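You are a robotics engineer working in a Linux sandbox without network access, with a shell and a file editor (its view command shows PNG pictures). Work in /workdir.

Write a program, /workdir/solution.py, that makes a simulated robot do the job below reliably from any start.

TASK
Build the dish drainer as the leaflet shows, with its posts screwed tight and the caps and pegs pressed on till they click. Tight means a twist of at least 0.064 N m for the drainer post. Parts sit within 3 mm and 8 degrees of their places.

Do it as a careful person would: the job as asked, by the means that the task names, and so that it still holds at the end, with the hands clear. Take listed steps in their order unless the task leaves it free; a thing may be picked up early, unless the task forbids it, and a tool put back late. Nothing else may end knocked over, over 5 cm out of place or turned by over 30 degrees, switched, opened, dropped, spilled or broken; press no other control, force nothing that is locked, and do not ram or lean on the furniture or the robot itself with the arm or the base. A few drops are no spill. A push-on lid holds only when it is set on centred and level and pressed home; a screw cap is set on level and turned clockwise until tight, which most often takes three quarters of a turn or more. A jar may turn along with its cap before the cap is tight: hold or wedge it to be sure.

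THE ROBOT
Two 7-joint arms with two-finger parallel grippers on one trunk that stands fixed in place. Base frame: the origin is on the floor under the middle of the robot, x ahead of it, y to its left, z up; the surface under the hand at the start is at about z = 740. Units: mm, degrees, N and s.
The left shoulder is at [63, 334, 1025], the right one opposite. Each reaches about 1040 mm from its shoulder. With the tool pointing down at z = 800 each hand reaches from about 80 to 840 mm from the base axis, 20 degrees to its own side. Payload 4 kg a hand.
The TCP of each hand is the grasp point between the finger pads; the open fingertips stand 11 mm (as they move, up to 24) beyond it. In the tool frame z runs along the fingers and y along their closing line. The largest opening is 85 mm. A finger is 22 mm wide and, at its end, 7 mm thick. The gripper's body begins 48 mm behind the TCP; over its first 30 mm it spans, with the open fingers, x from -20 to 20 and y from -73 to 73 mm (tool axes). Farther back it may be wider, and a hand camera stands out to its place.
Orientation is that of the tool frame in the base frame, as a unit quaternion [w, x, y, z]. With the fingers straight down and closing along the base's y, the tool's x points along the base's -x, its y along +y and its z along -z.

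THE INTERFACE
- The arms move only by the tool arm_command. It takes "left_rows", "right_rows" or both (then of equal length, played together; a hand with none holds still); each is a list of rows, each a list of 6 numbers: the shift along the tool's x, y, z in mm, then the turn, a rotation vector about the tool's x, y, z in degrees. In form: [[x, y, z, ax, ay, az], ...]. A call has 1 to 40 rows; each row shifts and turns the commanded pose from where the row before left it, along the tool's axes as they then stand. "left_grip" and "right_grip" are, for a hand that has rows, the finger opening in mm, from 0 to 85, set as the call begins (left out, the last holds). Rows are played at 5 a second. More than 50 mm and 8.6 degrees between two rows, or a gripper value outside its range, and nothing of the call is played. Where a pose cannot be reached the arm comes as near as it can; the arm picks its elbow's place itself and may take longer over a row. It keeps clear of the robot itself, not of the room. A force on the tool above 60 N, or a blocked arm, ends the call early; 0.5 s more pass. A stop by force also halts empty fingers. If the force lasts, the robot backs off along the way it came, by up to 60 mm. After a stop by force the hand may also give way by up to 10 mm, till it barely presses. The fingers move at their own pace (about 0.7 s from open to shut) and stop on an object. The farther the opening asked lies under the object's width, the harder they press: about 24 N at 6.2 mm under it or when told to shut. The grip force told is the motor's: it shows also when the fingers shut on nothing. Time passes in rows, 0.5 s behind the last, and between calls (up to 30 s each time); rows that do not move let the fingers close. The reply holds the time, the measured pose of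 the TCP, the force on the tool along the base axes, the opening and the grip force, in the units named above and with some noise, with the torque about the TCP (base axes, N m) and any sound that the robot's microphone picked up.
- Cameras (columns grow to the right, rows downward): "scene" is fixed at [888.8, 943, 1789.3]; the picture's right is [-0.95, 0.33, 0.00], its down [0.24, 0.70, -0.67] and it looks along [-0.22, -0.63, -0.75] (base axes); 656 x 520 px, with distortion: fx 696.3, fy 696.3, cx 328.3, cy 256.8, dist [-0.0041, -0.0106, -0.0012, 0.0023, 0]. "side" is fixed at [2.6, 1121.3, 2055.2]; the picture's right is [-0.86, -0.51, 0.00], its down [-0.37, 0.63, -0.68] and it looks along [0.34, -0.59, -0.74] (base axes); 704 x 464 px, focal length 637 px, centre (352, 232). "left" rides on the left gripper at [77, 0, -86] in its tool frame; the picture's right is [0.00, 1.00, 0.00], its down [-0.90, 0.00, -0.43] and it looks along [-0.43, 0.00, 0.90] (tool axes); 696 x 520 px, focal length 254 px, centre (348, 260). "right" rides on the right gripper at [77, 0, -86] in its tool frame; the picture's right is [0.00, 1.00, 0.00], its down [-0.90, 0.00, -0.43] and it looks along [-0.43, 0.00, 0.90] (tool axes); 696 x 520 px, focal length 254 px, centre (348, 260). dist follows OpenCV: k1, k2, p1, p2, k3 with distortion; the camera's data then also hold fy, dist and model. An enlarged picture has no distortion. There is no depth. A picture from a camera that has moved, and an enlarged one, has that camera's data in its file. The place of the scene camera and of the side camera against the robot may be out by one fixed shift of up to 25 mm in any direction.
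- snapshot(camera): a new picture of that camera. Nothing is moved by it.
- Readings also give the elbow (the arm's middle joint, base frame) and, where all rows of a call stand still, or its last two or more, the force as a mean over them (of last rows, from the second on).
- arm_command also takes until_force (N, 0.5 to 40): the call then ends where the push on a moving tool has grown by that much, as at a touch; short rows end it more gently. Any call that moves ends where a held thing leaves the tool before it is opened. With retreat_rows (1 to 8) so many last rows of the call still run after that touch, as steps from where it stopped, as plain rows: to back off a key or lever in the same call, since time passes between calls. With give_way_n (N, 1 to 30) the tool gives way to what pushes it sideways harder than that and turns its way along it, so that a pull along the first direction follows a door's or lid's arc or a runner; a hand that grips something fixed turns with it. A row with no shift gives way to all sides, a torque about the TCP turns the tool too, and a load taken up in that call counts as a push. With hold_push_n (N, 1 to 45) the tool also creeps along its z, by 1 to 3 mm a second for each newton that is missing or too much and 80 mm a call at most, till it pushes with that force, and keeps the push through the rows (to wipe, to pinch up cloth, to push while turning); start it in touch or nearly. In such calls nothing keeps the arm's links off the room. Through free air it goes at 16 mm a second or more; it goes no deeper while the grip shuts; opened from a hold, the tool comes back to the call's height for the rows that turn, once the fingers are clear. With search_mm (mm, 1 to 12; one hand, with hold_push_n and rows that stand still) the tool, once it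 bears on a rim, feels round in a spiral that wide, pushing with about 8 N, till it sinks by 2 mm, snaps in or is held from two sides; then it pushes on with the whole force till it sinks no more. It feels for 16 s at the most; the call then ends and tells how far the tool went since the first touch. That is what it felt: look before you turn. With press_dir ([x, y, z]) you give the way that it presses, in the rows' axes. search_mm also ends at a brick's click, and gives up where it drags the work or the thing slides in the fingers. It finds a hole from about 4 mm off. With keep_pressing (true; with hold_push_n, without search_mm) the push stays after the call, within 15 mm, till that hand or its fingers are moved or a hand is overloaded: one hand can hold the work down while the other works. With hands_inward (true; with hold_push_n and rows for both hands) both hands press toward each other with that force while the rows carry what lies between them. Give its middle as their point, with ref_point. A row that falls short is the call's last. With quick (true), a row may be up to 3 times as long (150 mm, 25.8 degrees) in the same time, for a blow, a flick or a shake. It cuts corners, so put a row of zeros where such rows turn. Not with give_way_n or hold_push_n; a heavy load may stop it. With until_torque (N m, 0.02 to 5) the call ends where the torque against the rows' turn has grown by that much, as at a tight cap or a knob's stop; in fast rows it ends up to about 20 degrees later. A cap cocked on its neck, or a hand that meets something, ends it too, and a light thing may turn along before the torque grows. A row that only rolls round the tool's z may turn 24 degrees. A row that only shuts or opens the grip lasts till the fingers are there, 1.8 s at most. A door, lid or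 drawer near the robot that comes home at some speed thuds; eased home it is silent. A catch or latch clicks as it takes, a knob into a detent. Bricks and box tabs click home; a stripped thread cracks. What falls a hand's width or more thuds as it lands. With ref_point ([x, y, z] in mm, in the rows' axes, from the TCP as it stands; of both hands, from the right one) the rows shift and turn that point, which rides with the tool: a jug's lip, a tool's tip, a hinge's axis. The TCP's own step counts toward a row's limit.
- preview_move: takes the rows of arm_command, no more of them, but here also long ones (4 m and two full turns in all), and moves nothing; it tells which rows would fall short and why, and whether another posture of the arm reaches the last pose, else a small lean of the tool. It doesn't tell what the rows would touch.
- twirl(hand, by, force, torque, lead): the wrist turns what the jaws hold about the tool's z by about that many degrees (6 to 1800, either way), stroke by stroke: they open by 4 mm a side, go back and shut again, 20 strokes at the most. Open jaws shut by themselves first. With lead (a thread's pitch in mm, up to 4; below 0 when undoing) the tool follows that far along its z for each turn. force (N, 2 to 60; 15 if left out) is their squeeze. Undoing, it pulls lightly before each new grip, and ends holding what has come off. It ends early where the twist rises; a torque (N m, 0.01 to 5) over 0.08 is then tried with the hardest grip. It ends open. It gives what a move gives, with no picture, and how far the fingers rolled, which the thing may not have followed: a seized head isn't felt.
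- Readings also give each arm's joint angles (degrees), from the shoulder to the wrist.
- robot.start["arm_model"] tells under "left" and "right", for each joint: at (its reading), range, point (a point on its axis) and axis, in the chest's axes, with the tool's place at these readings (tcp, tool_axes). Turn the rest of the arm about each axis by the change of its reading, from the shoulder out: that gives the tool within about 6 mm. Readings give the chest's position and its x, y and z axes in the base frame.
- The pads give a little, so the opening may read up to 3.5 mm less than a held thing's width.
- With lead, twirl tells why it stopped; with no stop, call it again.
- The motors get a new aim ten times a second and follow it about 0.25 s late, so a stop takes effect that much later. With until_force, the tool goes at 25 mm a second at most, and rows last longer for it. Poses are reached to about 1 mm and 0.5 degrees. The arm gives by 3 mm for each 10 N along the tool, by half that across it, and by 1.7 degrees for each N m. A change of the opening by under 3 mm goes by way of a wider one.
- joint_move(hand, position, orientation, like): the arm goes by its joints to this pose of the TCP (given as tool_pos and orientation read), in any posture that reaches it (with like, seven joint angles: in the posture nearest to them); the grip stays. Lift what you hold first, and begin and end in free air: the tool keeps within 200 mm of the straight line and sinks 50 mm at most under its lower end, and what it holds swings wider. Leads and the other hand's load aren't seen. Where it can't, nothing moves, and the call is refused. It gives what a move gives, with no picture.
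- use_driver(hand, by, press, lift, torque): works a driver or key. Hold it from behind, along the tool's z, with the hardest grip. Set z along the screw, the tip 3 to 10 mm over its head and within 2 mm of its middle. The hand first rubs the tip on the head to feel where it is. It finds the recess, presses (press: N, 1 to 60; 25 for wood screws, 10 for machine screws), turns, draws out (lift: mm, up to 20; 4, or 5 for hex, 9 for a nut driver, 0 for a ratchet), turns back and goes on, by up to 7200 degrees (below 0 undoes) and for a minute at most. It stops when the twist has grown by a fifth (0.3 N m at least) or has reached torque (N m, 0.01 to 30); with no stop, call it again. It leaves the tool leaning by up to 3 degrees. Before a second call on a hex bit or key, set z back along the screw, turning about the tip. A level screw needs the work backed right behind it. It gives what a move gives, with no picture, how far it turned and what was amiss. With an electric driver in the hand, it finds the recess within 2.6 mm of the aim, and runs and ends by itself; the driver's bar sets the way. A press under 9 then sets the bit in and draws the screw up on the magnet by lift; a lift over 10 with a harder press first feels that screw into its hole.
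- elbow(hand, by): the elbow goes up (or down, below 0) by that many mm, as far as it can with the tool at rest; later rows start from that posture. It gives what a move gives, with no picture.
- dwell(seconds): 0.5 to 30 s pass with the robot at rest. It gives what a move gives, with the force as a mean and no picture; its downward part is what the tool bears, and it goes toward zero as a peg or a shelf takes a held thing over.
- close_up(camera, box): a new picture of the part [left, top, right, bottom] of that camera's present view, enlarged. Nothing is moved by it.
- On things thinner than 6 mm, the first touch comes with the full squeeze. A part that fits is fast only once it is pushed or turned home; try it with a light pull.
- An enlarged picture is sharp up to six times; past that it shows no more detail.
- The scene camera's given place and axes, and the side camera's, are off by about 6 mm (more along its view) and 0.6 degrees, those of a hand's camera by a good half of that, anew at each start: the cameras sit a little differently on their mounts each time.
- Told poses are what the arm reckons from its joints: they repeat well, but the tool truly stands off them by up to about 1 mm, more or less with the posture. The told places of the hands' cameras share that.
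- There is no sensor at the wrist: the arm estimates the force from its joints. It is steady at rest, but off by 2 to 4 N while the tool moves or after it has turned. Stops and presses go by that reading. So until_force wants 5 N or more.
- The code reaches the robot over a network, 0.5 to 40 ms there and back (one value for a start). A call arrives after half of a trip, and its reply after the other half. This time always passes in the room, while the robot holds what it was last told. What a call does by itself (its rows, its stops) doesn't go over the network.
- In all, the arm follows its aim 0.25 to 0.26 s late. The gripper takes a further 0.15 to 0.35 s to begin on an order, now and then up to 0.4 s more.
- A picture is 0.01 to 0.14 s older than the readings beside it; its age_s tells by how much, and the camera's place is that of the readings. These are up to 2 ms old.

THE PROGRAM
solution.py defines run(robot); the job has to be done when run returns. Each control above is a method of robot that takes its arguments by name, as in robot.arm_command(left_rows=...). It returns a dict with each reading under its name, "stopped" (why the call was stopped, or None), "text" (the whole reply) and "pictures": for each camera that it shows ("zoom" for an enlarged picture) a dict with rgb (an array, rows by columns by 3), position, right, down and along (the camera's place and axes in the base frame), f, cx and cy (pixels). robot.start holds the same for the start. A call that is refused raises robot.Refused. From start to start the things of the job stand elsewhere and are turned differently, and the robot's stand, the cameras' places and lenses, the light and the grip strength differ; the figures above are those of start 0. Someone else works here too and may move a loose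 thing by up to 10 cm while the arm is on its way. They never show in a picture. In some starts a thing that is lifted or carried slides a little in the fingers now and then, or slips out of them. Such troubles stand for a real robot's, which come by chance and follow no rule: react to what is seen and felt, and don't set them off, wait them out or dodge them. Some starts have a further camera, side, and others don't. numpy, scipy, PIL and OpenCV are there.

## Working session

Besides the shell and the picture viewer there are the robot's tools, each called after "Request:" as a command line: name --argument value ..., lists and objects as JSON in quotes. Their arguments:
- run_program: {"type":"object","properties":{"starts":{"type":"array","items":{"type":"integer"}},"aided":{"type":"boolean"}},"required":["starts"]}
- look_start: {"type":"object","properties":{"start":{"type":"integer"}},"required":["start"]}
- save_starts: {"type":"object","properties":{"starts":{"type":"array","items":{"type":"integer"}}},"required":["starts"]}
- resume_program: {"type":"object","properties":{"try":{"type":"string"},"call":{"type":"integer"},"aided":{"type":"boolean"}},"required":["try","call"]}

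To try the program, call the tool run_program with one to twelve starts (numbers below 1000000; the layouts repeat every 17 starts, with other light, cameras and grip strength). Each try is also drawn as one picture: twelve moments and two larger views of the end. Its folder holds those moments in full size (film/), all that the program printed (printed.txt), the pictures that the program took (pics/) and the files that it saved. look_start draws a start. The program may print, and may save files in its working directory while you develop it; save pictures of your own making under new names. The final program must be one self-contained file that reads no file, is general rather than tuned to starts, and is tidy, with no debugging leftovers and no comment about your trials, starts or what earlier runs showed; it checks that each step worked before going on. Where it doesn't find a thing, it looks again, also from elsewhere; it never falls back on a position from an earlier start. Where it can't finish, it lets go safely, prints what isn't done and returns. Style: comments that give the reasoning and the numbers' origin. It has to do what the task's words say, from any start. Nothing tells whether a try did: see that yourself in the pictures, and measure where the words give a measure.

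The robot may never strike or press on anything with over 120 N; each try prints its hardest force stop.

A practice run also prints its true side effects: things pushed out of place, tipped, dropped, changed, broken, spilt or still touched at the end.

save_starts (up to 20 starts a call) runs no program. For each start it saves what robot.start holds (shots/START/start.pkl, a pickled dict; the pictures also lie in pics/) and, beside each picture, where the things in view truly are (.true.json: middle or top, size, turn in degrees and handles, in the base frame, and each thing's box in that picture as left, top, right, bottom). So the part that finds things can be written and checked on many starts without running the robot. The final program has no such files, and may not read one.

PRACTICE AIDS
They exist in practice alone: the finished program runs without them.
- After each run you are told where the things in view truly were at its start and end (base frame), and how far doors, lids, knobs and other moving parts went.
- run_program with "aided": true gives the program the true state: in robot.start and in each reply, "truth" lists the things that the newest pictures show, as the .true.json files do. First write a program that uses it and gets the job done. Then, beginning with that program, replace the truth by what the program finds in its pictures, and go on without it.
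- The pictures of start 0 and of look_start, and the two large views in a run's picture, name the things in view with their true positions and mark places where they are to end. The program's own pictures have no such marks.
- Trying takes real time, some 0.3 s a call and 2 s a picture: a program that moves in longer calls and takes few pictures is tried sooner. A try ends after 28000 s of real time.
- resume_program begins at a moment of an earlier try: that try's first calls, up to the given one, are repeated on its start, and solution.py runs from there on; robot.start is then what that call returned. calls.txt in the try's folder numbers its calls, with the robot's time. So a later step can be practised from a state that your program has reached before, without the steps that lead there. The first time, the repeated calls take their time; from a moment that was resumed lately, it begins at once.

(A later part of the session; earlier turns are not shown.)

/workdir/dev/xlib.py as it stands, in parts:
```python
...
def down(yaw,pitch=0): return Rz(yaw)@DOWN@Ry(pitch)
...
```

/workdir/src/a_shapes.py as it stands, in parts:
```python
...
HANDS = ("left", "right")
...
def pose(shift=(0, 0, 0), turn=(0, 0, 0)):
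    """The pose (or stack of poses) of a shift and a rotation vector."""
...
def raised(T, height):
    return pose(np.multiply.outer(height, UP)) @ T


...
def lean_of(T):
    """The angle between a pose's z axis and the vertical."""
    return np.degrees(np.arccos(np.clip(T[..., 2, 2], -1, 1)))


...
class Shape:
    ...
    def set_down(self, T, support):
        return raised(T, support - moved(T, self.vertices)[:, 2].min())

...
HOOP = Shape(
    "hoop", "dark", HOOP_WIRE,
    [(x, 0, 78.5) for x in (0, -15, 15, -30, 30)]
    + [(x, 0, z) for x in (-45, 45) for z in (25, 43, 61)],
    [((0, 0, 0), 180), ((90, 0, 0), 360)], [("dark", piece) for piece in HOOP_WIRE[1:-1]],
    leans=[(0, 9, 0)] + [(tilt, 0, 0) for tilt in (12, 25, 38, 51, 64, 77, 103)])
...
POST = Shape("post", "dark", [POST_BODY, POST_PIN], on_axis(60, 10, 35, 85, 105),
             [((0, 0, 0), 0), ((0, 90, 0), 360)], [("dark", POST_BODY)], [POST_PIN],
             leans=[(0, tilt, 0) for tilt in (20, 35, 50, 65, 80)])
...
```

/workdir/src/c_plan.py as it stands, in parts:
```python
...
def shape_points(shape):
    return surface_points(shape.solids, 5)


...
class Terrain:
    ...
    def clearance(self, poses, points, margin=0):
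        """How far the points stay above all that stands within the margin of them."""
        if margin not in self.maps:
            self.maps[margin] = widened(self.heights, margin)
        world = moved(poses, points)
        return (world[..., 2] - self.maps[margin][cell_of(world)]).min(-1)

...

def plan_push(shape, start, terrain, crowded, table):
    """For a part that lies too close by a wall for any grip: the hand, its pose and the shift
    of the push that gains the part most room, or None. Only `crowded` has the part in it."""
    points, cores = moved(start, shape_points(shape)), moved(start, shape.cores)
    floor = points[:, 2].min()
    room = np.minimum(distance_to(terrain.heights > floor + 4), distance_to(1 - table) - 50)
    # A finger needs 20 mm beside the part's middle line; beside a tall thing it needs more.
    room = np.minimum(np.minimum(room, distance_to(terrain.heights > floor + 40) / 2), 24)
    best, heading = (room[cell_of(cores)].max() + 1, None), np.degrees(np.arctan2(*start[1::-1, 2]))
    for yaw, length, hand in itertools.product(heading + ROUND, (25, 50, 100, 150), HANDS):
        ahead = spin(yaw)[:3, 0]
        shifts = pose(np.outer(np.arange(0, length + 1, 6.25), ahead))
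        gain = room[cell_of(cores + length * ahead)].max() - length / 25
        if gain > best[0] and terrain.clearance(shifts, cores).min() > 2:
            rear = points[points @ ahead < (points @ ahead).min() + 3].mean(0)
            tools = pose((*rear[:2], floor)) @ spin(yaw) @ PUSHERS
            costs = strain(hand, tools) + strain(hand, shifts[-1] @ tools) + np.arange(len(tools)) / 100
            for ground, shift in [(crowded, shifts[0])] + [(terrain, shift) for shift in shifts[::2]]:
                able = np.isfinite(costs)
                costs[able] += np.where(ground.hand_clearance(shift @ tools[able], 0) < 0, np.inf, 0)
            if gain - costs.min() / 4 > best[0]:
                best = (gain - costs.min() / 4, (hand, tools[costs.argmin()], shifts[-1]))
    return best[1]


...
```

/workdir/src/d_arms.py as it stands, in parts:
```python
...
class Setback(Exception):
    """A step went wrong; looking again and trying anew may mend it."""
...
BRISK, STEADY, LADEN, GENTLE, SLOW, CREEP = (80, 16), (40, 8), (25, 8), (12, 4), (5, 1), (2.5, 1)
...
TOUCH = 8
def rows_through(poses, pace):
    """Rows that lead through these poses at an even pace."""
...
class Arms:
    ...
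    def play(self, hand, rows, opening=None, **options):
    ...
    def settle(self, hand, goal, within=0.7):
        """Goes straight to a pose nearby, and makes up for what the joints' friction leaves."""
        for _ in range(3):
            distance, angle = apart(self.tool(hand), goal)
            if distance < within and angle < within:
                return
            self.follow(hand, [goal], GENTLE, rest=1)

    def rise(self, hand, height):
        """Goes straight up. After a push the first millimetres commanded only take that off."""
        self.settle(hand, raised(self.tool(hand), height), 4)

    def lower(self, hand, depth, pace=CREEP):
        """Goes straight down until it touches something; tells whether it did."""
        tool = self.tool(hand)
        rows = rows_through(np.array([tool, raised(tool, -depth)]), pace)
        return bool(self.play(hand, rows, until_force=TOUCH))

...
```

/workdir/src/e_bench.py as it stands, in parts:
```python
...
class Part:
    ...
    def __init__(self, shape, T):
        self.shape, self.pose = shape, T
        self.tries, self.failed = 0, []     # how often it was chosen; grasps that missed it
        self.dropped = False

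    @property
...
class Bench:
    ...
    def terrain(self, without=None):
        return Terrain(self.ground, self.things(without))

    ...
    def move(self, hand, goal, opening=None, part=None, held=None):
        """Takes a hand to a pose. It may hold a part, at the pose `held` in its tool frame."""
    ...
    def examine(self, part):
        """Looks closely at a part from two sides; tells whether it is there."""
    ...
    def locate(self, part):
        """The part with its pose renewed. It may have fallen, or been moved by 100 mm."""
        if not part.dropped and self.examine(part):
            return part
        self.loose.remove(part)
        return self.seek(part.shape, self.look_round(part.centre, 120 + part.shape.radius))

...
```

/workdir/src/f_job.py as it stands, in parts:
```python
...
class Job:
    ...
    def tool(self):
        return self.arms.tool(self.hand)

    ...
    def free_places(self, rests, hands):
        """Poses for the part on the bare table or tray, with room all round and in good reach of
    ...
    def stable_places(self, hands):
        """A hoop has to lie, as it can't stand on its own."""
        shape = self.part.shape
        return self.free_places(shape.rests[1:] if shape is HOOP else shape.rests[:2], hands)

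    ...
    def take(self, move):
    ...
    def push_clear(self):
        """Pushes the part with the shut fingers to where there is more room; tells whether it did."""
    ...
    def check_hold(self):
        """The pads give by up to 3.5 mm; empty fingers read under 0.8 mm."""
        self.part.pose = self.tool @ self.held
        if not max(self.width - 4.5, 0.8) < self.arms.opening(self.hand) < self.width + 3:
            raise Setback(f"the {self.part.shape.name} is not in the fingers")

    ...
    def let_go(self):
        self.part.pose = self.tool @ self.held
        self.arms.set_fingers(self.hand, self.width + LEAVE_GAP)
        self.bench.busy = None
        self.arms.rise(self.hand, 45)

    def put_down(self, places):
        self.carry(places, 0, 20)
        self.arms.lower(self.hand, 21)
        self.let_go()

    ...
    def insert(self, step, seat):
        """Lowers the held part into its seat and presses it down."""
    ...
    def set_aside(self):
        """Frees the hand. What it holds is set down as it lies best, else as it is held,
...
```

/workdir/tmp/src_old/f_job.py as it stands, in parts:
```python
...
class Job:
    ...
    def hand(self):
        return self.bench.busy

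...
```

```bash
cd /workdir && cat src/f_job.py
```

```text
# ---------------------------------------------------------------------------- the job

# seats:   poses on the base
# entry:   how far above its seat a part first meets the drainer
# entered: a part that is lower than this has found its holes or pins
# force:   what pushes it home; it is less than makes it slide in the fingers
Step = namedtuple("Step", "shape seats entry entered force")
STEPS = (
    Step(HOOP, [pose((x, 0, 12)) @ spin(90) for x, _, _ in HOLES[::2]], 15.3, 11, 12),
    Step(POST, [pose((x, y, 18)) for x, y, _ in STUDS], 8.5, 5.8, 8),
    Step(SHELF, [SHELF_SEAT], 18, 12, 5),
    Step(CAP, [SHELF_SEAT @ pose((x, y, 4)) for x in (49, -49) for y in (-88, 88)], 14, 10, 20),
    Step(PEG, [SHELF_SEAT @ pose((0, y, 4)) for y in (-63, 63)], 10, 6.5, 20),
    Step(CUP, [SHELF_SEAT @ pose((0, 0, -58))], 62, 50, 5),
)
CLICKING = (CAP, PEG)
# A third over the 0.064 N m asked for; above 0.08, twirl also tries it with its hardest grip.
TIGHT = 0.085
# The stud's thread has a pitch of 1 mm and takes three turns. Strokes give it half a turn more,
# or a whole one where twirl cannot finish the work.
PITCH, WINDING, CRANKING = 1, 1250, 1500
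TRIES = 6


class Job:
    """Takes the parts to their seats."""

    def __init__(self, robot):
        self.arms = Arms(robot)
        self.bench = Bench(self.arms)
        self.hand, self.part = HANDS[0], None       # the hand and the part in work
        self.held = self.width = None               # its pose in the tool frame, and its width
        self.clicks = 0                             # the count of clicks before it went on
        self.seats = {}                             # for each shape, in the order of filling

    @property
    def tool(self):
        return self.arms.tool(self.hand)

    @property
    def clicked(self):
        return self.arms.clicks > self.clicks

    def miss(self, seat, T):
        """How far a part at this pose is from its seat: sideways, upward, and in its lean."""
        offset = inverse(self.bench.base @ seat) @ T
        return norm(offset[:2, 3]), offset[2, 3], lean_of(offset)

    def sits(self, seat, T, height=4):
        """Whether a part is in its seat. The seat allows it less play than this, and a part
        that has missed it stands on a rim, 8 mm or more too high."""
        aside, above, lean = self.miss(seat, T)
        return aside < 4 and above < height and lean < 7

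    # -- choosing

    def prepare(self):
        """Seats are filled from the far end on, so that little is carried over what is fitted."""
        self.bench.survey()
        for shape, seats, *_ in STEPS:
            ends = self.bench.base @ np.array([seats[0], seats[-1]])
            first, last = sum((norm(ends[:, :3, 3] - part.centre) for part in self.bench.parts(shape)),
                              np.zeros(2))
            self.seats[shape] = seats if first >= last else seats[::-1]

    def choose(self, shape, goal):
        """Picks the next part and has a fresh look at it: one that is at the goal already or in
        the way on the drainer, else one that has given no trouble, stands upright and is near."""
        def trouble(part):
            distance = norm(part.pose[:3, 3] - goal[:3, 3])
            in_the_way = (np.abs(moved(inverse(bench.base), [part.centre])) < (170, 120, 250)).all()
            return distance > 30, part.tries - 2 * in_the_way, lean_of(part.pose) > 10, distance

        bench, parts = self.bench, self.bench.parts(shape)
        self.part = (bench.locate(min(parts, key=trouble)) if parts
                     else bench.seek(shape, bench.look_round()))
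        if self.part is None:
            raise Setback(f"no {shape.name} was found")
        self.part.tries += 1

    def free_places(self, rests, hands):
        """Poses for the part on the bare table or tray, with room all round and in good reach of
        each of these hands in turn; those between the arms come first."""
        shape, heights = self.part.shape, self.bench.terrain(self.part).heights
        level = sum(distance_to(np.abs(heights - z) > 1.5) for z in (TABLE, TRAY_FLOOR))
        room = np.minimum(level, distance_to(self.bench.traps(self.part)) - 15) - shape.radius
        spots = CORNER + CELL * np.moveaxis(np.indices(GRID), 0, -1)
        costs = np.where(room > 4, norm(spots - (450, 0)) - 4 * np.minimum(room, 55), np.inf)
        places = []
        for hand in hands * 6:
            own = np.where(np.abs(norm(spots - SHOULDER[hand][:2]) - 490) < 190, costs, np.inf)
            if np.isfinite(own.min()):
                spot = spots.reshape(-1, 2)[own.argmin()]
                costs[around(spot, 100) > 0] = np.inf
                ground = pose((*spot, heights[cell_of(spot)]))
                places += [ground @ spin(yaw) @ pose(shape.centre(rest) * (-1, -1, 0)) @ rest
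                           for rest, period in rests for yaw in range(0, max(period, 1), 45)]
        return places

    def stable_places(self, hands):
        """A hoop has to lie, as it can't stand on its own."""
        shape = self.part.shape
        return self.free_places(shape.rests[1:] if shape is HOOP else shape.rests[:2], hands)

    def plan(self, goal, entry):
        """A move to the goal, else to a place from which there is one, else just out, else None."""
        part, shape, terrain = self.part, self.part.shape, self.bench.terrain(self.part)
        tools = {hand: self.arms.tool(hand) for hand in HANDS}
        first, again = itertools.tee(grasps(shape, part.pose, terrain, part.failed))
        move = plan_move(shape, first, goal, terrain, tools, entry)
        if move:
            return move
        options = list(again)
        for place in self.stable_places(HANDS):
            move = plan_move(shape, options, place, terrain, tools, 0)
            if move and plan_move(shape, grasps(shape, place, terrain), goal, terrain, tools, entry):
                return move
        return plan_rescue(shape, part.pose, terrain, part.failed)

    # -- taking and carrying

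    def take(self, move):
        arms, bench, part, shape = self.arms, self.bench, self.part, self.part.shape
        self.hand = hand = move.hand
        held, opening = inverse(move.pick) @ part.pose, min(move.grip.width + move.gap, 85)
        tips = moved(move.pick, gripper_points(round(opening))[0])[:, 2].min()
        rise = moved(part.pose, shape.vertices)[:, 2].max() + 15 - tips
        part.failed.append(move)
        bench.move(hand, raised(move.pick, rise), opening)

        # A last look, in case the part has been moved while the hand was on its way.
        view = arms.look(hand, moved(part.pose, shape.vertices))
        found = fit(shape, part.pose, [view], (1.5, 1.5, 0.3, 0.3, 0.3, 1), known=bench.screens(part))
        if found.seen > 10:
            if found.agreement < 0.45 or norm(shape.centre(found.pose) - part.centre) > 5:
                raise Setback(f"the {shape.name} is not where it was")
            part.pose = found.pose
        pick = part.pose @ inverse(held)
        arms.settle(hand, raised(pick, rise), 1)
        arms.lower(hand, rise, SLOW)
        if self.tool[2, 3] - pick[2, 3] > 4:
            raise Setback(f"the fingers met something above the {shape.name}")

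        # The fingers centre the part along their closing line, and only along that.
        self.held, self.width = inverse(self.tool) @ part.pose, move.grip.width
        self.held[1, 3] -= (inverse(self.tool) @ pick)[1, 3]
        bench.busy = hand
        arms.set_fingers(hand, 0)
        self.check_hold()
        part.failed.pop()
        # The rack's holes are 15 mm deep; the part is drawn out slowly so that it doesn't jam.
        arms.follow(hand, [raised(self.tool, 24)], SLOW)
        self.check_hold()

    def push_clear(self):
        """Pushes the part with the shut fingers to where there is more room; tells whether it did."""
        arms, bench, part = self.arms, self.bench, self.part
        push = plan_push(part.shape, part.pose, bench.terrain(part), bench.terrain(), bench.table)
        if push is None:
            return False
        self.hand, first, shift = push
        bench.move(self.hand, raised(first, 40), 0)
        arms.settle(self.hand, raised(first, 30), 1)
        arms.lower(self.hand, 30, SLOW)
        if self.tool[2, 3] - first[2, 3] > 6:
            raise Setback(f"the fingers met something beside the {part.shape.name}")
        first = self.tool
        arms.play(self.hand, rows_through(np.array([first, shift @ first]), SLOW), until_force=TOUCH)
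        part.pose, part.failed = pose(self.tool[:3, 3] - first[:3, 3]) @ part.pose, []
        arms.rise(self.hand, 45)
        return True

    def check_hold(self):
        """The pads give by up to 3.5 mm; empty fingers read under 0.8 mm."""
        self.part.pose = self.tool @ self.held
        if not max(self.width - 4.5, 0.8) < self.arms.opening(self.hand) < self.width + 3:
            raise Setback(f"the {self.part.shape.name} is not in the fingers")

    def carry(self, goals, entry, height):
        """Brings the held part to this height over the nearest goal that it can be set on."""
        bench, part = self.bench, self.part
        place = plan_place(self.hand, self.tool, part.shape, self.held, self.width, goals,
                           bench.terrain(part), entry) if goals else None
        if place is None:
            raise Setback(f"held like this, the {part.shape.name} does not get to its place")
        place = raised(place, height)
        distance, angle = apart(self.tool, place)
        if distance > 30 or angle > 20:
            bench.move(self.hand, place, part=part, held=self.held)
        else:
            self.arms.settle(self.hand, place)
        self.check_hold()

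    def look_at_held(self):
        """Measures how the part sits in the fingers, and where the drainer is."""
        part, shape = self.part, self.part.shape
        self.check_hold()
        views, known = self.bench.close_views(self.hand, part), self.bench.screens(part)
        # A cap's outline hardly shows how it is turned; the grasp tells that better.
        turns = np.array([1.5, 2.5, 1]) * (0.3 if shape is CAP else 1)
        found = fit(shape, part.pose, views, (2, 0.5, 1.5, *turns), self.tool, known)
        if found.agreement < 0.75:
            # It may have slid: down, or round the line between the pads.
            pads = self.tool @ pose((0, 0, finger_reach(self.width) - 12))
            guesses = [raised(pads @ pose(turn=(0, swing, 0)) @ inverse(pads) @ part.pose, -drop)
                       for swing in ((0,) if shape is CAP else (0, 12, -12, 30, -30))
                       for drop in (0, 8, 16)]
            slid = max((fit(shape, guess, views, (4, 0.8, 4, *2 * turns), self.tool, known)
                        for guess in guesses), key=merit)
            if slid.agreement > found.agreement + 0.15:
                found = slid
        if found.agreement > 0.45:
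            part.pose, self.held = found.pose, inverse(self.tool) @ found.pose

    def let_go(self):
        self.part.pose = self.tool @ self.held
        self.arms.set_fingers(self.hand, self.width + LEAVE_GAP)
        self.bench.busy = None
        self.arms.rise(self.hand, 45)

    def put_down(self, places):
        self.carry(places, 0, 20)
        self.arms.lower(self.hand, 21)
        self.let_go()

    # -- fitting

    def hover(self, step, seat):
        goal = self.bench.base @ seat
        self.carry([goal], step.entry, step.entry + 25)
        self.bench.post_watcher(self.hand, self.part, step.shape.centre(raised(goal, step.entry)))

    def insert(self, step, seat):
        """Lowers the held part into its seat and presses it down."""
        arms, hand = self.arms, self.hand

        def height():
            return self.miss(seat, self.tool @ self.held)[1]

        self.hover(step, seat)
        for _ in range(6):
            self.look_at_held()
            aside, _, lean = self.miss(seat, self.part.pose)
            if aside > 5 or lean > 5:
                self.hover(step, seat)
                continue
            self.carry([self.bench.base @ seat], step.entry, step.entry + 6)
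            self.clicks = arms.clicks
            arms.lower(hand, height() + 1)
            if height() > step.entered:
                arms.press(hand, 8, 2, search_mm=4)
            if height() < step.entered:
                if not self.clicked:
                    arms.press(hand, step.force, 2)
                # It may have slid in the fingers instead. A click rules that out, and so does
                # the cup's long way down; the other parts are looked at.
                if step.shape in (HOOP, POST, SHELF):
                    self.look_at_held()
                self.check_hold()
                if self.clicked or self.sits(seat, self.part.pose, step.entered):
                    return
            arms.rise(hand, step.entry + 25 - height())
        raise Setback(f"the {step.shape.name} does not enter its seat")

    def bring(self, step, seat):
        """Takes the part to its seat, if need be by way of a place where it is gripped anew."""
        goal = self.bench.base @ seat
        for _ in range(4):
            move = self.plan(goal, step.entry)
            if (move is None or len(self.part.failed) > 1) and self.push_clear():
                pass
            elif move is None:
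                raise Setback(f"the fingers can't get at the {step.shape.name}")
            else:
                self.take(move)
                if move.goal is goal:
                    self.insert(step, seat)
                    self.let_go()
                    return
                if move.goal is None:
                    self.set_aside()
                else:
                    self.put_down([move.goal])
            if not self.bench.examine(self.part):
                break
        raise Setback(f"the {step.shape.name} did not stay as it was set down")

    def press_home(self, shape, seat):
        """Presses a part that sits on its pin with the shut fingertips, harder if it doesn't click."""
        arms, bench = self.arms, self.bench
        top, terrain = shape.vertices[:, 2].max(), bench.terrain(self.part)
        for slant, hand in itertools.product(SLANTS, (self.hand, OTHER[self.hand])):
            touch = inverse(grip((0, 0, top), 0, 0, slant).tool)
            place = plan_place(hand, arms.tool(hand), shape, touch, 0, [bench.base @ seat], terrain, 1)
            if place is not None:
                self.hand = hand
                bench.move(hand, raised(place, 22), 0)
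                arms.settle(hand, raised(place, 18))
                arms.lower(hand, 20)
                for force in (30, 45):
                    if not self.clicked:
                        arms.press(hand, force, 2)
                arms.rise(hand, 45)
                arms.set_fingers(hand, 40)
                return
        raise Setback(f"no hand can press on the {shape.name}")

    def wind(self, stroke, angle, squeezed, pace):
        """Turns the post by at least this angle, stroke by stroke. Once it is tight the pads
        slide on it, so the squeeze limits the twist."""
        arms, hand = self.arms, self.hand
        turning = raised(stroke, -np.arange(len(stroke)) * 10 / 360 * PITCH)
        for count in range(int(np.ceil(angle / 10 / (len(stroke) - 1)))):
            if count:
                arms.follow(hand, stroke[::-1], pace, rest=1)
            arms.settle(hand, stroke[0], 1.2)
            try:
                arms.set_fingers(hand, squeezed)
                if not 9.5 < arms.opening(hand) < 17:
                    raise Setback("the post is not between the fingers")
                arms.follow(hand, self.tool @ inverse(stroke[0]) @ turning, pace)
            finally:
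                arms.set_fingers(hand, 14 + LEAVE_GAP)

    def screw(self, seat):
        """Turns the post on its stud clockwise; tells whether the wrist felt it get tight."""
        arms, post = self.arms, self.part
        post.pose = pose((*post.pose[:2, 3], TABLE + seat[2, 3]))
        hand, stroke = plan_stroke(post.pose, self.bench.terrain(post), self.hand)
        if hand is None:
            raise Setback("no hand can turn the post")
        self.hand, upright = hand, lean_of(stroke[0]) > 177
        self.bench.move(hand, raised(stroke[0], 45), 14 + LEAVE_GAP)
        if arms.lower(hand, 42, SLOW):
            raise Setback("the fingers met something above the post")
        self.bench.strayed = True
        if upright:
            # twirl's strokes are short and slow, so it only does the end.
            self.wind(stroke, WINDING, 9, BRISK)
            third = len(stroke) // 3
            arms.follow(hand, stroke[:third:-1], BRISK, rest=1)
            arms.settle(hand, stroke[third + 1], 1)
            for _ in range(3):
                arms.call("twirl", hand=hand, by=720, force=20, torque=TIGHT, lead=PITCH)
                if "rose to the torque" in arms.now["text"]:
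                    break
            else:
                raise Setback("the post does not get tight")
        else:
            self.wind(stroke, CRANKING, 0, STEADY)
        arms.rise(hand, 45)
        return upright

    def confirm(self, seat, height):
        """Checks that the part is in its seat: from where the hands are, else from closer by."""
        bench, part = self.bench, self.part
        views = bench.close_views(self.hand, part)
        part.pose = bench.base @ seat
        found = fit(part.shape, part.pose, views, (2, 2, 3, 2, 2, 2), known=bench.screens(part))
        if not (found.agreement > 0.6 and self.sits(seat, found.pose, height)
                or bench.examine(part) and self.sits(seat, part.pose, height)):
            raise Setback(f"the {part.shape.name} is not home in its seat")

    def install(self, step, number):
        """One try at filling a seat."""
        bench, shape, seat = self.bench, step.shape, self.seats[step.shape][number]
        self.recover()
        self.choose(shape, bench.base @ seat)
        # After a setback the part may be in its seat already. A post may have been turned and
        # must stay there; a cap or peg that has not clicked is taken off and set on anew.
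        if not self.sits(seat, self.part.pose, step.entered) or shape in CLICKING and not self.clicked:
            self.bring(step, seat)
        if shape in CLICKING:
            if not self.clicked:
                self.press_home(shape, seat)
            if not self.clicked:
                raise Setback(f"the {shape.name} does not click")
        elif shape is POST and not self.screw(seat):
            # With no twist to go by, the height has to tell: a loose post stands 3 mm higher.
            self.confirm(seat, 1.8)
        else:
            self.confirm(seat, 4)
        bench.loose.remove(self.part)
        bench.fitted.append((shape, seat))
        self.part, self.clicks = None, self.arms.clicks

    def check_clicks(self):
        """If a cap or peg was heard to come off later on, all are pressed once more."""
        clicking = [(shape, seat) for shape, seat in self.bench.fitted if shape in CLICKING]
        for shape, seat in clicking:
            self.clicks = self.arms.clicks
            if self.clicks < len(clicking):
                self.press_home(shape, seat)
        if self.arms.clicks < len(clicking):
            raise Setback("a cap or peg has come loose")

    # -- setbacks

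    def set_aside(self):
        """Frees the hand. What it holds is set down as it lies best, else as it is held,
        and at the worst right where it is."""
        arms, part = self.arms, self.part
        as_held = [(part.shape.set_down(self.tool @ self.held, 0), 360)]
        for places in self.stable_places((self.hand,)), self.free_places(as_held, (self.hand,)):
            with contextlib.suppress(Setback):
                self.check_hold()
                self.put_down(places)
            if not self.bench.busy:
                return
        if arms.opening(self.hand) > 0.8:
            arms.lower(self.hand, self.tool[2, 3] - TABLE, SLOW)
        self.let_go()
        part.dropped = True

    def recover(self):
        """Puts things in order after a setback, and finds out where they are now."""
        if self.bench.busy:
            self.set_aside()
        if self.bench.strayed:
            self.bench.seek_drainer()
        part, self.part = self.part, None
        if part is not None:
            self.bench.locate(part)

    def persist(self, action):
        """Tries an action anew after each setback; tells whether it was done."""
        for _ in range(TRIES):
            try:
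                action()
                return True
            # The other two come from sums on a picture that shows nothing to work on.
            except (Setback, ValueError, cv2.error) as setback:
                print(f"Setback: {setback}.")
        return False

    def withdraw(self):
        """Ends with empty hands, well clear of the work."""
        if self.bench.busy:
            self.set_aside()
        for hand in HANDS:
            self.bench.move(hand, PARKED[hand])

    def build(self):
        """Does the tasks in their order, and returns the names of those that are left."""
        tasks = [("finding the parts", self.prepare)]
        tasks += [(f"{step.shape.name} {number + 1}", functools.partial(self.install, step, number))
                  for step in STEPS for number in range(len(step.seats))]
        tasks += [("making sure of the clicks", self.check_clicks)]
        while tasks and self.persist(tasks[0][1]):
            tasks.pop(0)
        if not self.persist(self.withdraw):
            tasks.append(("getting the hands clear", self.withdraw))
        return [name for name, _ in tasks]


def run(robot):
    left = Job(robot).build()
    print("Not done: " + ", ".join(left) + "." if left else "The dish drainer is built.")
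```

```bash
cd /workdir && cat build.sh dev/hooks.py dev/mc.py dev/mock.py dev/t31.py; ls runs | tail -30
```

```text
#!/bin/bash
# ./build.sh            final program
# ./build.sh '{"stop":3}'   dev build with that config (stop, resume, drop{name:[k]}, height, aside, goon, omit)
cd /workdir; cat src/[a-f]_*.py > solution.py
if [ -n "$1" ]; then printf '\n\nCFG = %s\n' "$1" >> solution.py; cat dev/hooks.py >> solution.py; fi
python3 -m py_compile solution.py && rm -rf __pycache__


# ======== DEV HOOKS
import pickle, os, time, sys, json, traceback, inspect, gzip
np.set_printoptions(precision=1, suppress=True, linewidth=200)
class D: n=0; t=0; pic=0; job=None; fit=0; views=[]; quiet=0; t0=time.time(); takes={}
LOG=open('log.txt','w',buffering=1)
def log(*a): _print('%4d %6.1f'%(D.n,D.t),*a,file=LOG)
_print=print
def print(*a,**k): _print(*a,**k);log('PRINT',*a)
def ps(T): return '%s %s'%(T[:3,3],turn_of(T))
def tl(T):
    t,y=tilt_and_yaw(T);return '%s y%.0f t%s'%(T[:3,3],y,t[:2].round())
class Rob:
    def __init__(s,r): s.r=r;s.start=r.start;s.Refused=r.Refused
    def __getattr__(s,name):
        def f(**k):
            r=getattr(s.r,name)(**k);D.n+=1
            if name not in('snapshot','close_up'):
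                D.t=r['t'];h=k.get('hand') or ('left' if 'left_rows' in k else 'right')
                ex=[l for l in r['text'].split('\n') if not l.startswith(('left_','right_','chest','t:')) and 'joints allow' not in l]
                w,x,y,z=r[h+'_orientation'];T=pose(r[h+'_tool_pos'],Rotation.from_quat([x,y,z,w]).as_rotvec(degrees=True))
                st=[fr.function for fr in inspect.stack(0)[2:9] if fr.function not in('ask','call','play','follow')][:2]
                log(h[0],'/'.join(st),len(k.get(h+'_rows',[])) or name,{a:b for a,b in k.items() if a in('hold_push_n','search_mm',h+'_grip')} or '',tl(T),'F',r[h+'_contact_force'],'w',r[h+'_gripper_width'],r[h+'_finger_force'],'j7 %.0f ey %.0f'%(r[h+'_joint angles'][6],r[h+'_elbow'][1]),'!! '+' | '.join(ex) if ex else '')
            elif 'heard' in r['text']: log('picture !!',r['text'][-80:])
            return r
        return f
_look=Arms.look
def look(s,hand,points=None):
    v=_look(s,hand,points);v.n=D.n;v.hand=hand
    os.makedirs('v',exist_ok=True)
    pickle.dump(v.__dict__|{'lens':v.lens.__dict__,'signs':None},open('v/%04d.pkl'%D.n,'wb'))
    log('look',hand,'f%.0f'%v.focal);return v
Arms.look=look
SH={s.name:s for s in (BASE,HOOP,POST,CAP,PEG,CUP,SHELF,LEAFLET)}
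_fit=fit
def fit(shape,guess,views,spread,axes=None,known=()):
    f=_fit(shape,guess,views,spread,axes,known);who=inspect.stack(0)[1].function
    if who=='<genexpr>': who='slid'
    if who not in('find','find_drainer','refit_cap'):
        D.fit+=1;d=shape.centre(f.pose)-shape.centre(guess);r=turn_of(f.pose@inverse(guess))
        if axes is not None: d,r=d@axes[:3,:3],r@axes[:3,:3]
        log('  fit#%d'%D.fit,who,shape.name,[v.n for v in views],'a%.2f n%d'%(f.agreement,f.count),'c',shape.centre(f.pose),'lean %.1f'%lean_of(f.pose),'d',d,r)
        os.makedirs('f',exist_ok=True)
        pickle.dump(dict(shape=shape.name,marks=shape.marks if shape.name not in SH else None,screens=shape.screens,guess=guess,views=[(v.n,v.told,v.hand_pieces[8:],v.lens.error) for v in views],spread=spread,axes=axes,known=[k.astype(np.float32) for k in known],pose=f.pose),open('f/%04d.pkl'%D.fit,'wb'))
    return f
def fs(shape,f): return 'a%.2f n%d c%s lean %.0f'%(f.agreement,f.count,shape.centre(f.pose),lean_of(f.pose))
_find=find
def find(shape,views,area,known,wanted,fallen=False):
    t=time.time();r=_find(shape,views,area,known,wanted,fallen)
    log('  find',shape.name,fallen,[v.n for v in views][:4],'%.0fs'%(time.time()-t),' | '.join(fs(shape,f) for f in r));return r
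find.__name__='find'
def wrap(cls,name,show):
    old=getattr(cls,name)
    def new(s,*a,**k):
        t=time.time();r=old(s,*a,**k);log('  >',name,show(s,r,*a,**k),'%.0fs'%(time.time()-t) if name=='plan' else '');return r
    setattr(cls,name,new)
wrap(Bench,'examine',lambda s,r,p:'%s %s c%s lean %.0f yaw %.0f'%(r,p.shape.name,p.centre,lean_of(p.pose),yaw_of(p.pose)))
wrap(Bench,'find_drainer',lambda s,r,*a:'%s %s'%(r,r and ps(s.base)))
wrap(Job,'plan',lambda s,m,goal,entry:(m.hand,round(m.cost,1),m.goal is goal or ('RESCUE' if m.goal is None else ps(m.goal)),tl(m.pick),ps(inverse(s.part.pose)@m.pick),m.gap))
wrap(Job,'sits',lambda s,r,seat,T,h=4:'%s %s %s'%(inspect.stack(0)[2].function,r,np.array(s.miss(seat,T))))
def state(j):
    b=j.bench
    return dict(n=D.n,table=b.table,ground=b.ground,base=b.base,leaflet=b.leaflet,loose=[(p.shape.name,p.pose) for p in b.loose],fitted=[(s.name,T) for s,T in b.fitted],lenses={h:l.__dict__ for h,l in j.arms.lenses.items()},clicks=j.arms.clicks,seats={k.name:v for k,v in j.seats.items()})
def restore(j,S):
    b=j.bench;b.table,b.ground,b.base,b.leaflet=S['table'],S['ground'],S['base'],S['leaflet'];D.n=S['n']
    b.loose=[Part(SH[n],T) for n,T in S['loose']];b.fitted=[(SH[n],T) for n,T in S['fitted']];j.clicks=j.arms.clicks=S.get('clicks',0)
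    for h in HANDS: j.arms.lenses[h].__dict__.update(S['lenses'][h])
    D.skip=len(b.fitted);j.prepare=lambda:None;j.seats={SH[k]:v for k,v in S['seats'].items()} if 'seats' in S else {t.shape:t.seats for t in STEPS}
D.skip=0
_install=Job.install
class Stop(BaseException): pass
def install(s,step,seat):
    D.number=seat
    if D.skip: D.skip-=1;return
    pickle.dump(state(s),gzip.open('state%04d.gz'%D.n,'wb'))
    log('==== install',step.shape.name,len(s.bench.fitted),'real %.0f'%(time.time()-D.t0))
    if not s.bench.fitted: log('parts',*['\n      %s %s lean %.0f'%(p.shape.name,p.centre,lean_of(p.pose)) for p in s.bench.loose],'\n base',ps(s.bench.base),'leaflet',ps(s.bench.leaflet),[ps(l.error) for l in s.arms.lenses.values()])
    if len(s.bench.fitted)>=CFG.get('stop',99): raise Stop
    if step.shape.name in CFG.get('omit',()): return
    return _install(s,step,seat)
Job.install=install
_take=Job.take
D.pending=None;D.dropped=set()
def take(s,move):
    _take(s,move);key=(s.part.shape.name,D.number)
    if D.number in CFG.get('drop',{}).get(key[0],()) and key not in D.dropped:
        D.dropped.add(key);g=np.random.default_rng([int(abs(s.tool[0,3]*1000)),CFG.get('seed',0)]);D.pending=int(g.integers(*CFG.get('rows',(1,14))))
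Job.take=take
_follow=Arms.follow
def follow(s,hand,poses,pace,opening=None,rest=0):
    j=D.job
    if D.pending is not None and j.bench.busy==hand:
        rows=rows_through(np.array([s.tool(hand),*poses]),pace)
        if len(rows)>D.pending:
            k,D.pending=D.pending,None
            if k: s.play(hand,rows[:k])
            log('DROP',j.part.shape.name,'at',j.part.shape.centre(s.tool(hand)@j.held))
            s.play(hand,rows[k:k+4],j.width+7);s.set_fingers(hand,0)
            raise Setback('injected drop')
        D.pending-=len(rows)
    return _follow(s,hand,poses,pace,opening,rest)
Arms.follow=follow
_let=Job.let_go
def let_go(s): D.pending=None;_let(s)
Job.let_go=let_go
_persist=Job.persist
def persist(s,action):
    def act():
        try: action()
        except (ValueError,cv2.error): print('FAULT',traceback.format_exc()[-700:]);raise
    r=_persist(s,act)
    if not r and CFG.get('goon'): print('GAVE UP, going on');return True
    return r
Job.persist=persist
_init=Job.__init__
def init(s,robot):
    _init(s,Rob(robot));D.job=s
    if CFG.get('resume'): restore(s,pickle.load(gzip.open(CFG['resume'])))
Job.__init__=init
_run=run
def run(robot):
    try: _run(robot)
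    except Stop: pass
    except Exception: _print(traceback.format_exc()[-900:]);log(traceback.format_exc())
    print('end t %.0f real %.0f calls %d'%(D.t,time.time()-D.t0,D.n))
# planner Monte Carlo: random fallen poses near the carry path.  mc.py SEED N shape...
exec(open('/workdir/dev/t31.py').read().split("if __name__")[0])
g=np.random.default_rng(int(sys.argv[1]));N=int(sys.argv[2])
RUNS=[r.split('/')[-2] for r in sorted(glob.glob('/workdir/runs/01[45]*/')) if glob.glob(r+'state*')]
def settle(shape,terrain,xy):
    rest=shape.rests[1][0] if len(shape.rests)>1 else shape.rests[0][0]
    T0=pose((*xy,0))@spin(g.uniform(0,360))@pose(-shape.centre(rest))@rest;pts=shape_points(shape);mid=pose(shape.centre(T0))
    t=np.zeros(2)
    for step in (6,6,6,6,3,3,3,1,1):
        c=t+step*np.array([(0,0),(1,0),(-1,0),(0,1),(0,-1),(1,1),(-1,-1),(1,-1),(-1,1)])
        Ts=mid@pose(turn=np.c_[c,np.zeros(9)])@inverse(mid)@T0
        z=-terrain.clearance(Ts,pts);k=z.argmin();t=c[k]
    return raised(Ts[k],z[k])
for i in range(N):
    run=RUNS[g.integers(len(RUNS))];b=getbench(run);j=mkjob(b)
    shape=SH[g.choice(sys.argv[3:])];stop=None
    for step in STEPS:
        stop=g.integers(len(step.seats)) if step.shape is shape else 99
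        for k,seat in enumerate(step.seats):
            goal=b.base@seat;ps=b.parts(step.shape)
            if not ps: continue
            part=min(ps,key=lambda e:norm(e.centre-goal[:3,3]))
            if k==stop: break
            b.loose.remove(part);b.fitted.append((step.shape,seat))
        if step.shape is shape: break
    if part.shape is not shape: continue
    u=g.uniform(0,1);xy=part.centre[:2]*(1-u)+u*goal[:2,3]+g.normal(size=2)*30
    part.pose=settle(shape,b.terrain(part),xy);j.part=part;first=part.pose.copy();out=[];t=time.time()
    try:
        for _ in range(4):
            m=j.plan(goal,step.entry);out.append('direct%.0f'%m.cost if m.goal is goal else 'rescue%.0f'%m.cost if m.goal is None else 'relay%.0f'%m.cost)
            if m.goal is goal: break
            held=inverse(m.pick)@part.pose;P=None
            for places in ([[m.goal]] if m.goal is not None else [j.stable_places(),j.free_places([(shape.set_down(part.pose,0),360)])]):
                P=plan_place(m.hand,m.pick,shape,held,m.grip.width,places,b.terrain(part),0)
                if P is not None: break
                out.append('asheld')
            if P is None: out.append('NOPLACE');break
            part.pose=P@held
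            if 'asheld'==out[-1]: part.pose=settle(shape,b.terrain(part),part.centre[:2])
        else: out.append('LOOP')
    except Setback: out.append('FAIL')
    print(run[4:],shape.name,stop,shape.centre(first).round(),'base',moved(inverse(b.base),[shape.centre(first)])[0,:2].round(),'lean %.0f'%lean_of(first),' '.join(out),'%.0fs'%(time.time()-t),flush=True)
# runs the dev build on an ideal robot with grey pictures; vision is faked unless 'blind'
import sys,os,pickle,gzip
os.makedirs('/workdir/tmp/mock',exist_ok=True);os.chdir('/workdir/tmp/mock')
exec(open('/workdir/solution.py').read())
mode=sys.argv[1]
class R:
    class Refused(Exception): pass
    def __init__(s):
        s.T={h:PARKED[h].copy() for h in HANDS};s.w={h:85. for h in HANDS};s.t=0;s.start=s.rep()
    def rep(s,text='',stopped=None):
        r=dict(t=s.t,text=text,stopped=stopped)
        for h,T in s.T.items():
            x,y,z,w=Rotation.from_matrix(T[:3,:3]).as_quat()
            r|={h+'_tool_pos':T[:3,3].tolist(),h+'_orientation':[w,x,y,z],h+'_gripper_width':s.w[h],h+'_finger_force':0,h+'_contact_force':[0,0,0],h+'_joint angles':[0]*6+[posture(h,T).roll],h+'_elbow':high_elbow(h,T).tolist()}
        return r
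    def arm_command(s,**k):
        text=''
        for h in HANDS:
            if h+'_rows' in k:
                assert 1<=len(k[h+'_rows'])<=40
                for row in k[h+'_rows']:
                    q=3 if k.get('quick') else 1
                    assert norm(np.array(row[:3]))<=50*q and norm(np.array(row[3:]))<=8.6*q,row
                    s.T[h]=s.T[h]@pose(row[:3],row[3:]);s.t+=.2
                if h+'_grip' in k:
                    j=D.job;s.w[h]=max(k[h+'_grip'],j.width if j.bench.busy==h else 14 if k[h+'_grip']<10 and j.part and j.part.shape is POST else 0)
                    if mode=='slip' and np.random.rand()<.1: s.w[h]=k[h+'_grip']
                if k.get('hold_push_n',0)>=(20 if np.random.rand()<.5 else 30) and D.job.part.shape in CLICKING: text='heard: snap'
        s.t+=.5;return s.rep(text)
    def twirl(s,**k): return s.rep('rose to the torque')
    def elbow(s,**k): return s.rep()
    def snapshot(s,camera,box=None):
        e=s.T[camera]@CAMERA;p=dict(rgb=np.full((520,696,3),100,np.uint8),f=254.,cx=348,cy=260,right=e[:3,0],down=e[:3,1],along=e[:3,2])
        return dict(text='',pictures={camera:p,'zoom':p})
    close_up=snapshot
if mode!='blind':
    CFG['resume']=sys.argv[2]
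    def fit(shape,guess,views,spread,axes=None,known=()): return Fit(guess,.9,100,90)
    def refit_cap(f,v): return f
    def pin_end(T,v): return T
elif len(sys.argv)>2: CFG['resume']=sys.argv[2]
run(R())
exec(open('/workdir/dev/lib.py').read())
class A:
    def tool(s,h): return PARKED[h]
def mkjob(b):
    j=Job.__new__(Job);j.bench=b;j.arms=A();return j
def desc(m,goal): 
    t,y=tilt_and_yaw(m.pick);return '%s cost %.1f %s pick %s yaw %.0f tilt %.0f gap %d'%(m.hand,m.cost,'direct' if m.goal is goal else 'rescue' if m.goal is None else 'relay',m.pick[:3,3],y,norm(t),m.gap)
if __name__=='__main__':
  b=getbench('015_start31',251);j=mkjob(b)
  j.part=b.parts(HOOP)[0];goal=b.base@STEPS[0].seats[4]
  t=time.time();m=j.plan(goal,15.3);print(desc(m,goal),time.time()-t)
  for P in j.stable_places()[::5]:
    j.part.pose=P;t=time.time();m=j.plan(goal,15.3);print(P[:3,3],desc(m,goal),'%.0fs'%(time.time()-t), m.grip.tool[:3,3] if m.goal is not None else '')
002_start11
003_start11
004_start11
005_start11
006_start11
007_start11
008_start11
009_start11
010_start11
011_start0
011_start10
011_start14
011_start16
011_start4
011_start7
012_start16
013_start11
013_start3
014_start17
014_start20
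014_start24
014_start33
015_start21
015_start23
015_start31
015_start50
016_start18
016_start23
016_start31
016_start50
```

```bash
cd /workdir && python3 - <<'EOF'
import re
def sub(path, old, new):
    s=open(path).read()
    assert s.count(old)==1,(path,old,s.count(old))
    open(path,'w').write(s.replace(old,new))
E='src/e_bench.py';F='src/f_job.py'
sub(E,"""        self.dropped = False
""","")
sub(E,"""        if not part.dropped and self.examine(part):
            return part
""","""        airborne = self.terrain(part).clearance(part.pose, shape_points(part.shape)) > 10
        if not airborne and self.examine(part):
            return part
""")
sub(F,"""    def stable_places(self, hands):
        \"\"\"A hoop has to lie, as it can't stand on its own.\"\"\"
        shape = self.part.shape
        return self.free_places(shape.rests[1:] if shape is HOOP else shape.rests[:2], hands)

""","")
sub(F,"for place in self.stable_places(HANDS):","for place in self.free_places(stable_rests(shape), HANDS):")
sub(F,"""

class Job:
""","""

def stable_rests(shape):
    \"\"\"A hoop has to lie, as it can't stand on its own; a cup is never set upside down.\"\"\"
    return shape.rests[1:] if shape is HOOP else shape.rests[:2]


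class Job:
""")
sub(F,"""        for places in self.stable_places((self.hand,)), self.free_places(as_held, (self.hand,)):
            with contextlib.suppress(Setback):
                self.check_hold()
                self.put_down(places)
""","""        for rests in stable_rests(part.shape), as_held:
            with contextlib.suppress(Setback):
                self.check_hold()
                self.put_down(self.free_places(rests, (self.hand,)))
""")
sub(F,"""        self.let_go()
        part.dropped = True
""","""        self.let_go()
""")
sub(F,"""            if (move is None or len(self.part.failed) > 1) and self.push_clear():
                pass
            elif move is None:
                raise Setback(f"the fingers can't get at the {step.shape.name}")
            else:
                self.take(move)
                if move.goal is goal:
                    self.insert(step, seat)
                    self.let_go()
                    return
                if move.goal is None:
                    self.set_aside()
                else:
                    self.put_down([move.goal])
            if not self.bench.examine(self.part):
                break
""","""            push = self.plan_push() if move is None or len(self.part.failed) > 1 else None
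            if push:
                self.push(*push)
            elif move is None:
                raise Setback(f"the fingers can't get at the {step.shape.name}")
            elif move.goal is goal:
                self.take(move)
                self.insert(step, seat)
                self.let_go()
                return
            else:
                self.take(move)
                self.set_aside(move.goal)
            if not self.bench.examine(self.part):
                break
""")
sub(F,"""    def push_clear(self):
        \"\"\"Pushes the part with the shut fingers to where there is more room; tells whether it did.\"\"\"
        arms, bench, part = self.arms, self.bench, self.part
        push = plan_push(part.shape, part.pose, bench.terrain(part), bench.terrain(), bench.table)
        if push is None:
            return False
        self.hand, first, shift = push
        bench.move(self.hand, raised(first, 40), 0)
        arms.settle(self.hand, raised(first, 30), 1)
        arms.lower(self.hand, 30, SLOW)
        if self.tool[2, 3] - first[2, 3] > 6:
            raise Setback(f"the fingers met something beside the {part.shape.name}")
        first = self.tool
        arms.play(self.hand, rows_through(np.array([first, shift @ first]), SLOW), until_force=TOUCH)
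        part.pose, part.failed = pose(self.tool[:3, 3] - first[:3, 3]) @ part.pose, []
        arms.rise(self.hand, 45)
        return True
""","""    def push(self, hand, first, shift):
        \"\"\"Pushes the part with the shut fingers, starting from the pose `first`.\"\"\"
        arms, part = self.arms, self.part
        self.hand = hand
        self.bench.move(hand, raised(first, 40), 0)
        arms.settle(hand, raised(first, 30), 1)
        arms.lower(hand, 30, SLOW)
        if self.tool[2, 3] - first[2, 3] > 6:
            raise Setback(f"the fingers met something beside the {part.shape.name}")
        first = self.tool
        arms.play(hand, rows_through(np.array([first, shift @ first]), SLOW), until_force=TOUCH)
        part.pose, part.failed = pose(self.tool[:3, 3] - first[:3, 3]) @ part.pose, []
        arms.rise(hand, 45)
""")
sub(F,"""    # -- taking and carrying
""","""    def plan_push(self):
        \"\"\"A push that gives the part more room, or None. A part in its rack must not be pushed.\"\"\"
        bench, part = self.bench, self.part
        if part.shape in (HOOP, POST) and lean_of(part.pose) < 15:
            return None
        return best_push(part.shape, part.pose, bench.terrain(part), bench.terrain(), bench.table)

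    # -- taking and carrying
""")
sub('src/c_plan.py',"def plan_push(","def best_push(")
sub(F,"""    def set_aside(self):
        \"\"\"Frees the hand. What it holds is set down as it lies best, else as it is held,
        and at the worst right where it is.\"\"\"
        arms, part = self.arms, self.part
        as_held = [(part.shape.set_down(self.tool @ self.held, 0), 360)]
        for rests in stable_rests(part.shape), as_held:
""","""    def set_aside(self):
        \"\"\"Frees the hand. What it holds is set down as it lies best, else as it is held,
        and at the worst right where it is.\"\"\"
        arms, part = self.arms, self.part
        as_held = [(part.shape.set_down(self.tool @ self.held, 0), 360)]
        for rests in stable_rests(part.shape), as_held:
""")
sub(F,"""                self.take(move)
                self.set_aside(move.goal)
""","""                self.take(move)
                self.set_aside() if move.goal is None else self.put_down([move.goal])
""")
sub(F,"""                self.set_aside() if move.goal is None else self.put_down([move.goal])
""","""                if move.goal is None:
                    self.set_aside()
                else:
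                    self.put_down([move.goal])
""")
EOF
cat dev/lib.py; cat dev/lg.py; sed -n 1,30p runs/016_start18/calls.txt
```

```text
import pickle,json,time,sys,glob,gzip,os
for f in sorted(glob.glob('/workdir/src/[a-f]_*.py')): exec(compile(open(f).read(),f,'exec'))
sys.path.insert(0,'/workdir/dev')
from mont import mont
np.set_printoptions(precision=2,suppress=True,linewidth=170)
SH={s.name:s for s in (BASE,HOOP,POST,CAP,PEG,CUP,SHELF,LEAFLET)}
def rdir(run): return glob.glob(f'/workdir/runs/{run}*')[0]
def getv(run,n):
    d=pickle.load(open(f'{rdir(run)}/v/{n:04d}.pkl','rb'));v=View.__new__(View);v.__dict__=d
    l=Lens();l.__dict__=d['lens'];v.lens=l;resign(v);return v
def getf(run,k):
    F=pickle.load(open(f'{rdir(run)}/f/{k:04d}.pkl','rb'));V=[]
    for n,told,extra,err in F['views']:
        v=getv(run,n);v.told=told;v.hand_pieces=v.hand_pieces[:len(v.hand_pieces)]+list(extra);v.lens.error=err;V.append(v)
    F['views']=V;F['shape']=SH.get(F['shape']) or Shape('x','dark',[TRAY],marks=F['marks'],screens=F.get('screens',()));F['known']=[k.astype(float) for k in F['known']];return F
def draw(view,items,known=(),mask=True):
    im=view.rgb.copy()
    if mask:
        for c in cv2.findContours(view.fingers,cv2.RETR_LIST,cv2.CHAIN_APPROX_NONE)[0]: cv2.drawContours(im,[c],-1,(0,120,255),1)
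    for shape,T in items:
        line=outline(shape,T,view,known)
        if len(line.points)<2: continue
        e,ok=find_edges(view,line,T,1.2)
        for u,k in zip(view.project(moved(T,line.points)),ok): cv2.circle(im,tuple(int(round(v)) for v in u),1,(0,255,0) if k else (255,255,0),-1)
    return im
def truth(s):
    D={}
    for f in glob.glob(f'/workdir/shots/{s%17}/pics/*.true.json'):
        for t in json.load(open(f))['things']: D[(t['name'],tuple(t['centre']))]=t
    return list(D.values())
def getbench(run,n=None):
    f=sorted(glob.glob(rdir(run)+'/state*.gz'))[0] if n is None else f'{rdir(run)}/state{n:04d}.gz'
    S=pickle.load(gzip.open(f));b=Bench(None);b.table,b.ground,b.base,b.leaflet=S['table'],S['ground'],S['base'],S['leaflet']
    b.loose=[Part(SH[n],T) for n,T in S['loose']];b.fitted=[(SH[n],T) for n,T in S['fitted']];b.S=S;return b
def survey_views(run):
    b=getbench(run);V=[]
    for f in sorted(glob.glob(rdir(run)+'/v/*.pkl')):
        n=int(os.path.basename(f)[:4])
        if n>b.S['n']: break
        v=getv(run,n);v.lens.__dict__.update(b.S['lenses'][v.hand]);V.append(v)
    return b,V
RUNS14=['014_start17','014_start20','014_start24','014_start33']
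def resign(v):
    light,red,warm=v.layers();v.signs=np.dstack([-light,(red-warm/2)/(light+12),red])
# lg.py RUN from to [a]  compact log
import sys,re,glob
run=glob.glob('/workdir/runs/'+sys.argv[1]+'*')[0];a,b=int(sys.argv[2]),int(sys.argv[3]);allm=len(sys.argv)>4
out=[];last=None
for l in open(run+'/log.txt'):
    l=l.rstrip();m=re.match(r'\s*(\d+)\s+([\d.]+) (.*)',l)
    if not m: continue
    n=int(m[1])
    if not a<=n<=b: continue
    r=m[3]
    if r.startswith('look'): continue
    if not allm and re.search(r'travel|mind_elbow|settle/',r) and '!!' not in r: continue
    r=re.sub(r'; the commanded pose.*?(got|one)','',r);r=r.replace('the force on the tool changed by as much as was asked','TOUCH').replace('np.float64','')
    r=re.sub(r' j7 \S+ ey \S+','',r) if not allm else r
    r=re.sub(r'stopped in row (\d+) \(\w+ hand\)',r'stop\1',r);r=re.sub(r'\[ +','[',r);r=re.sub(r' +',' ',r)
    f=re.match(r' ?fit#(\d+) (\S+) (\S+) (\[.*?\]) a([\d.]+)',r)
    if f:
        key=(f[2],f[3],f[4])
        if last and last[0]==key:
            if float(f[5])>last[1]: out[-1]='%d %s (+)'%(n,r);last=(key,float(f[5]))
            continue
        last=(key,float(f[5]))
        if f[2]=='base_in' and float(f[5])>.7 and not allm: last=None;continue
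    else: last=None
    out.append('%d %s'%(n,r))
print('\n'.join(x[:230] for x in out))
1 0.8 s arm_command
2 3.3 s arm_command
3 5.1 s arm_command
4 5.2 s snapshot
5 7.1 s arm_command
6 8.9 s arm_command
7 8.9 s snapshot
8 10.4 s arm_command
9 11.8 s arm_command
10 13.3 s arm_command
11 14.4 s arm_command
12 14.4 s snapshot
13 15.2 s arm_command
14 17.6 s arm_command
15 20.2 s elbow
16 22.1 s arm_command
17 22.1 s snapshot
18 24.0 s arm_command
19 25.8 s arm_command
20 25.9 s snapshot
21 27.3 s arm_command
22 28.7 s arm_command
23 30.5 s arm_command
24 31.6 s arm_command
25 31.6 s snapshot
26 39.7 s arm_command
27 41.0 s arm_command
28 42.6 s arm_command
29 43.7 s arm_command
30 45.4 s arm_command
```

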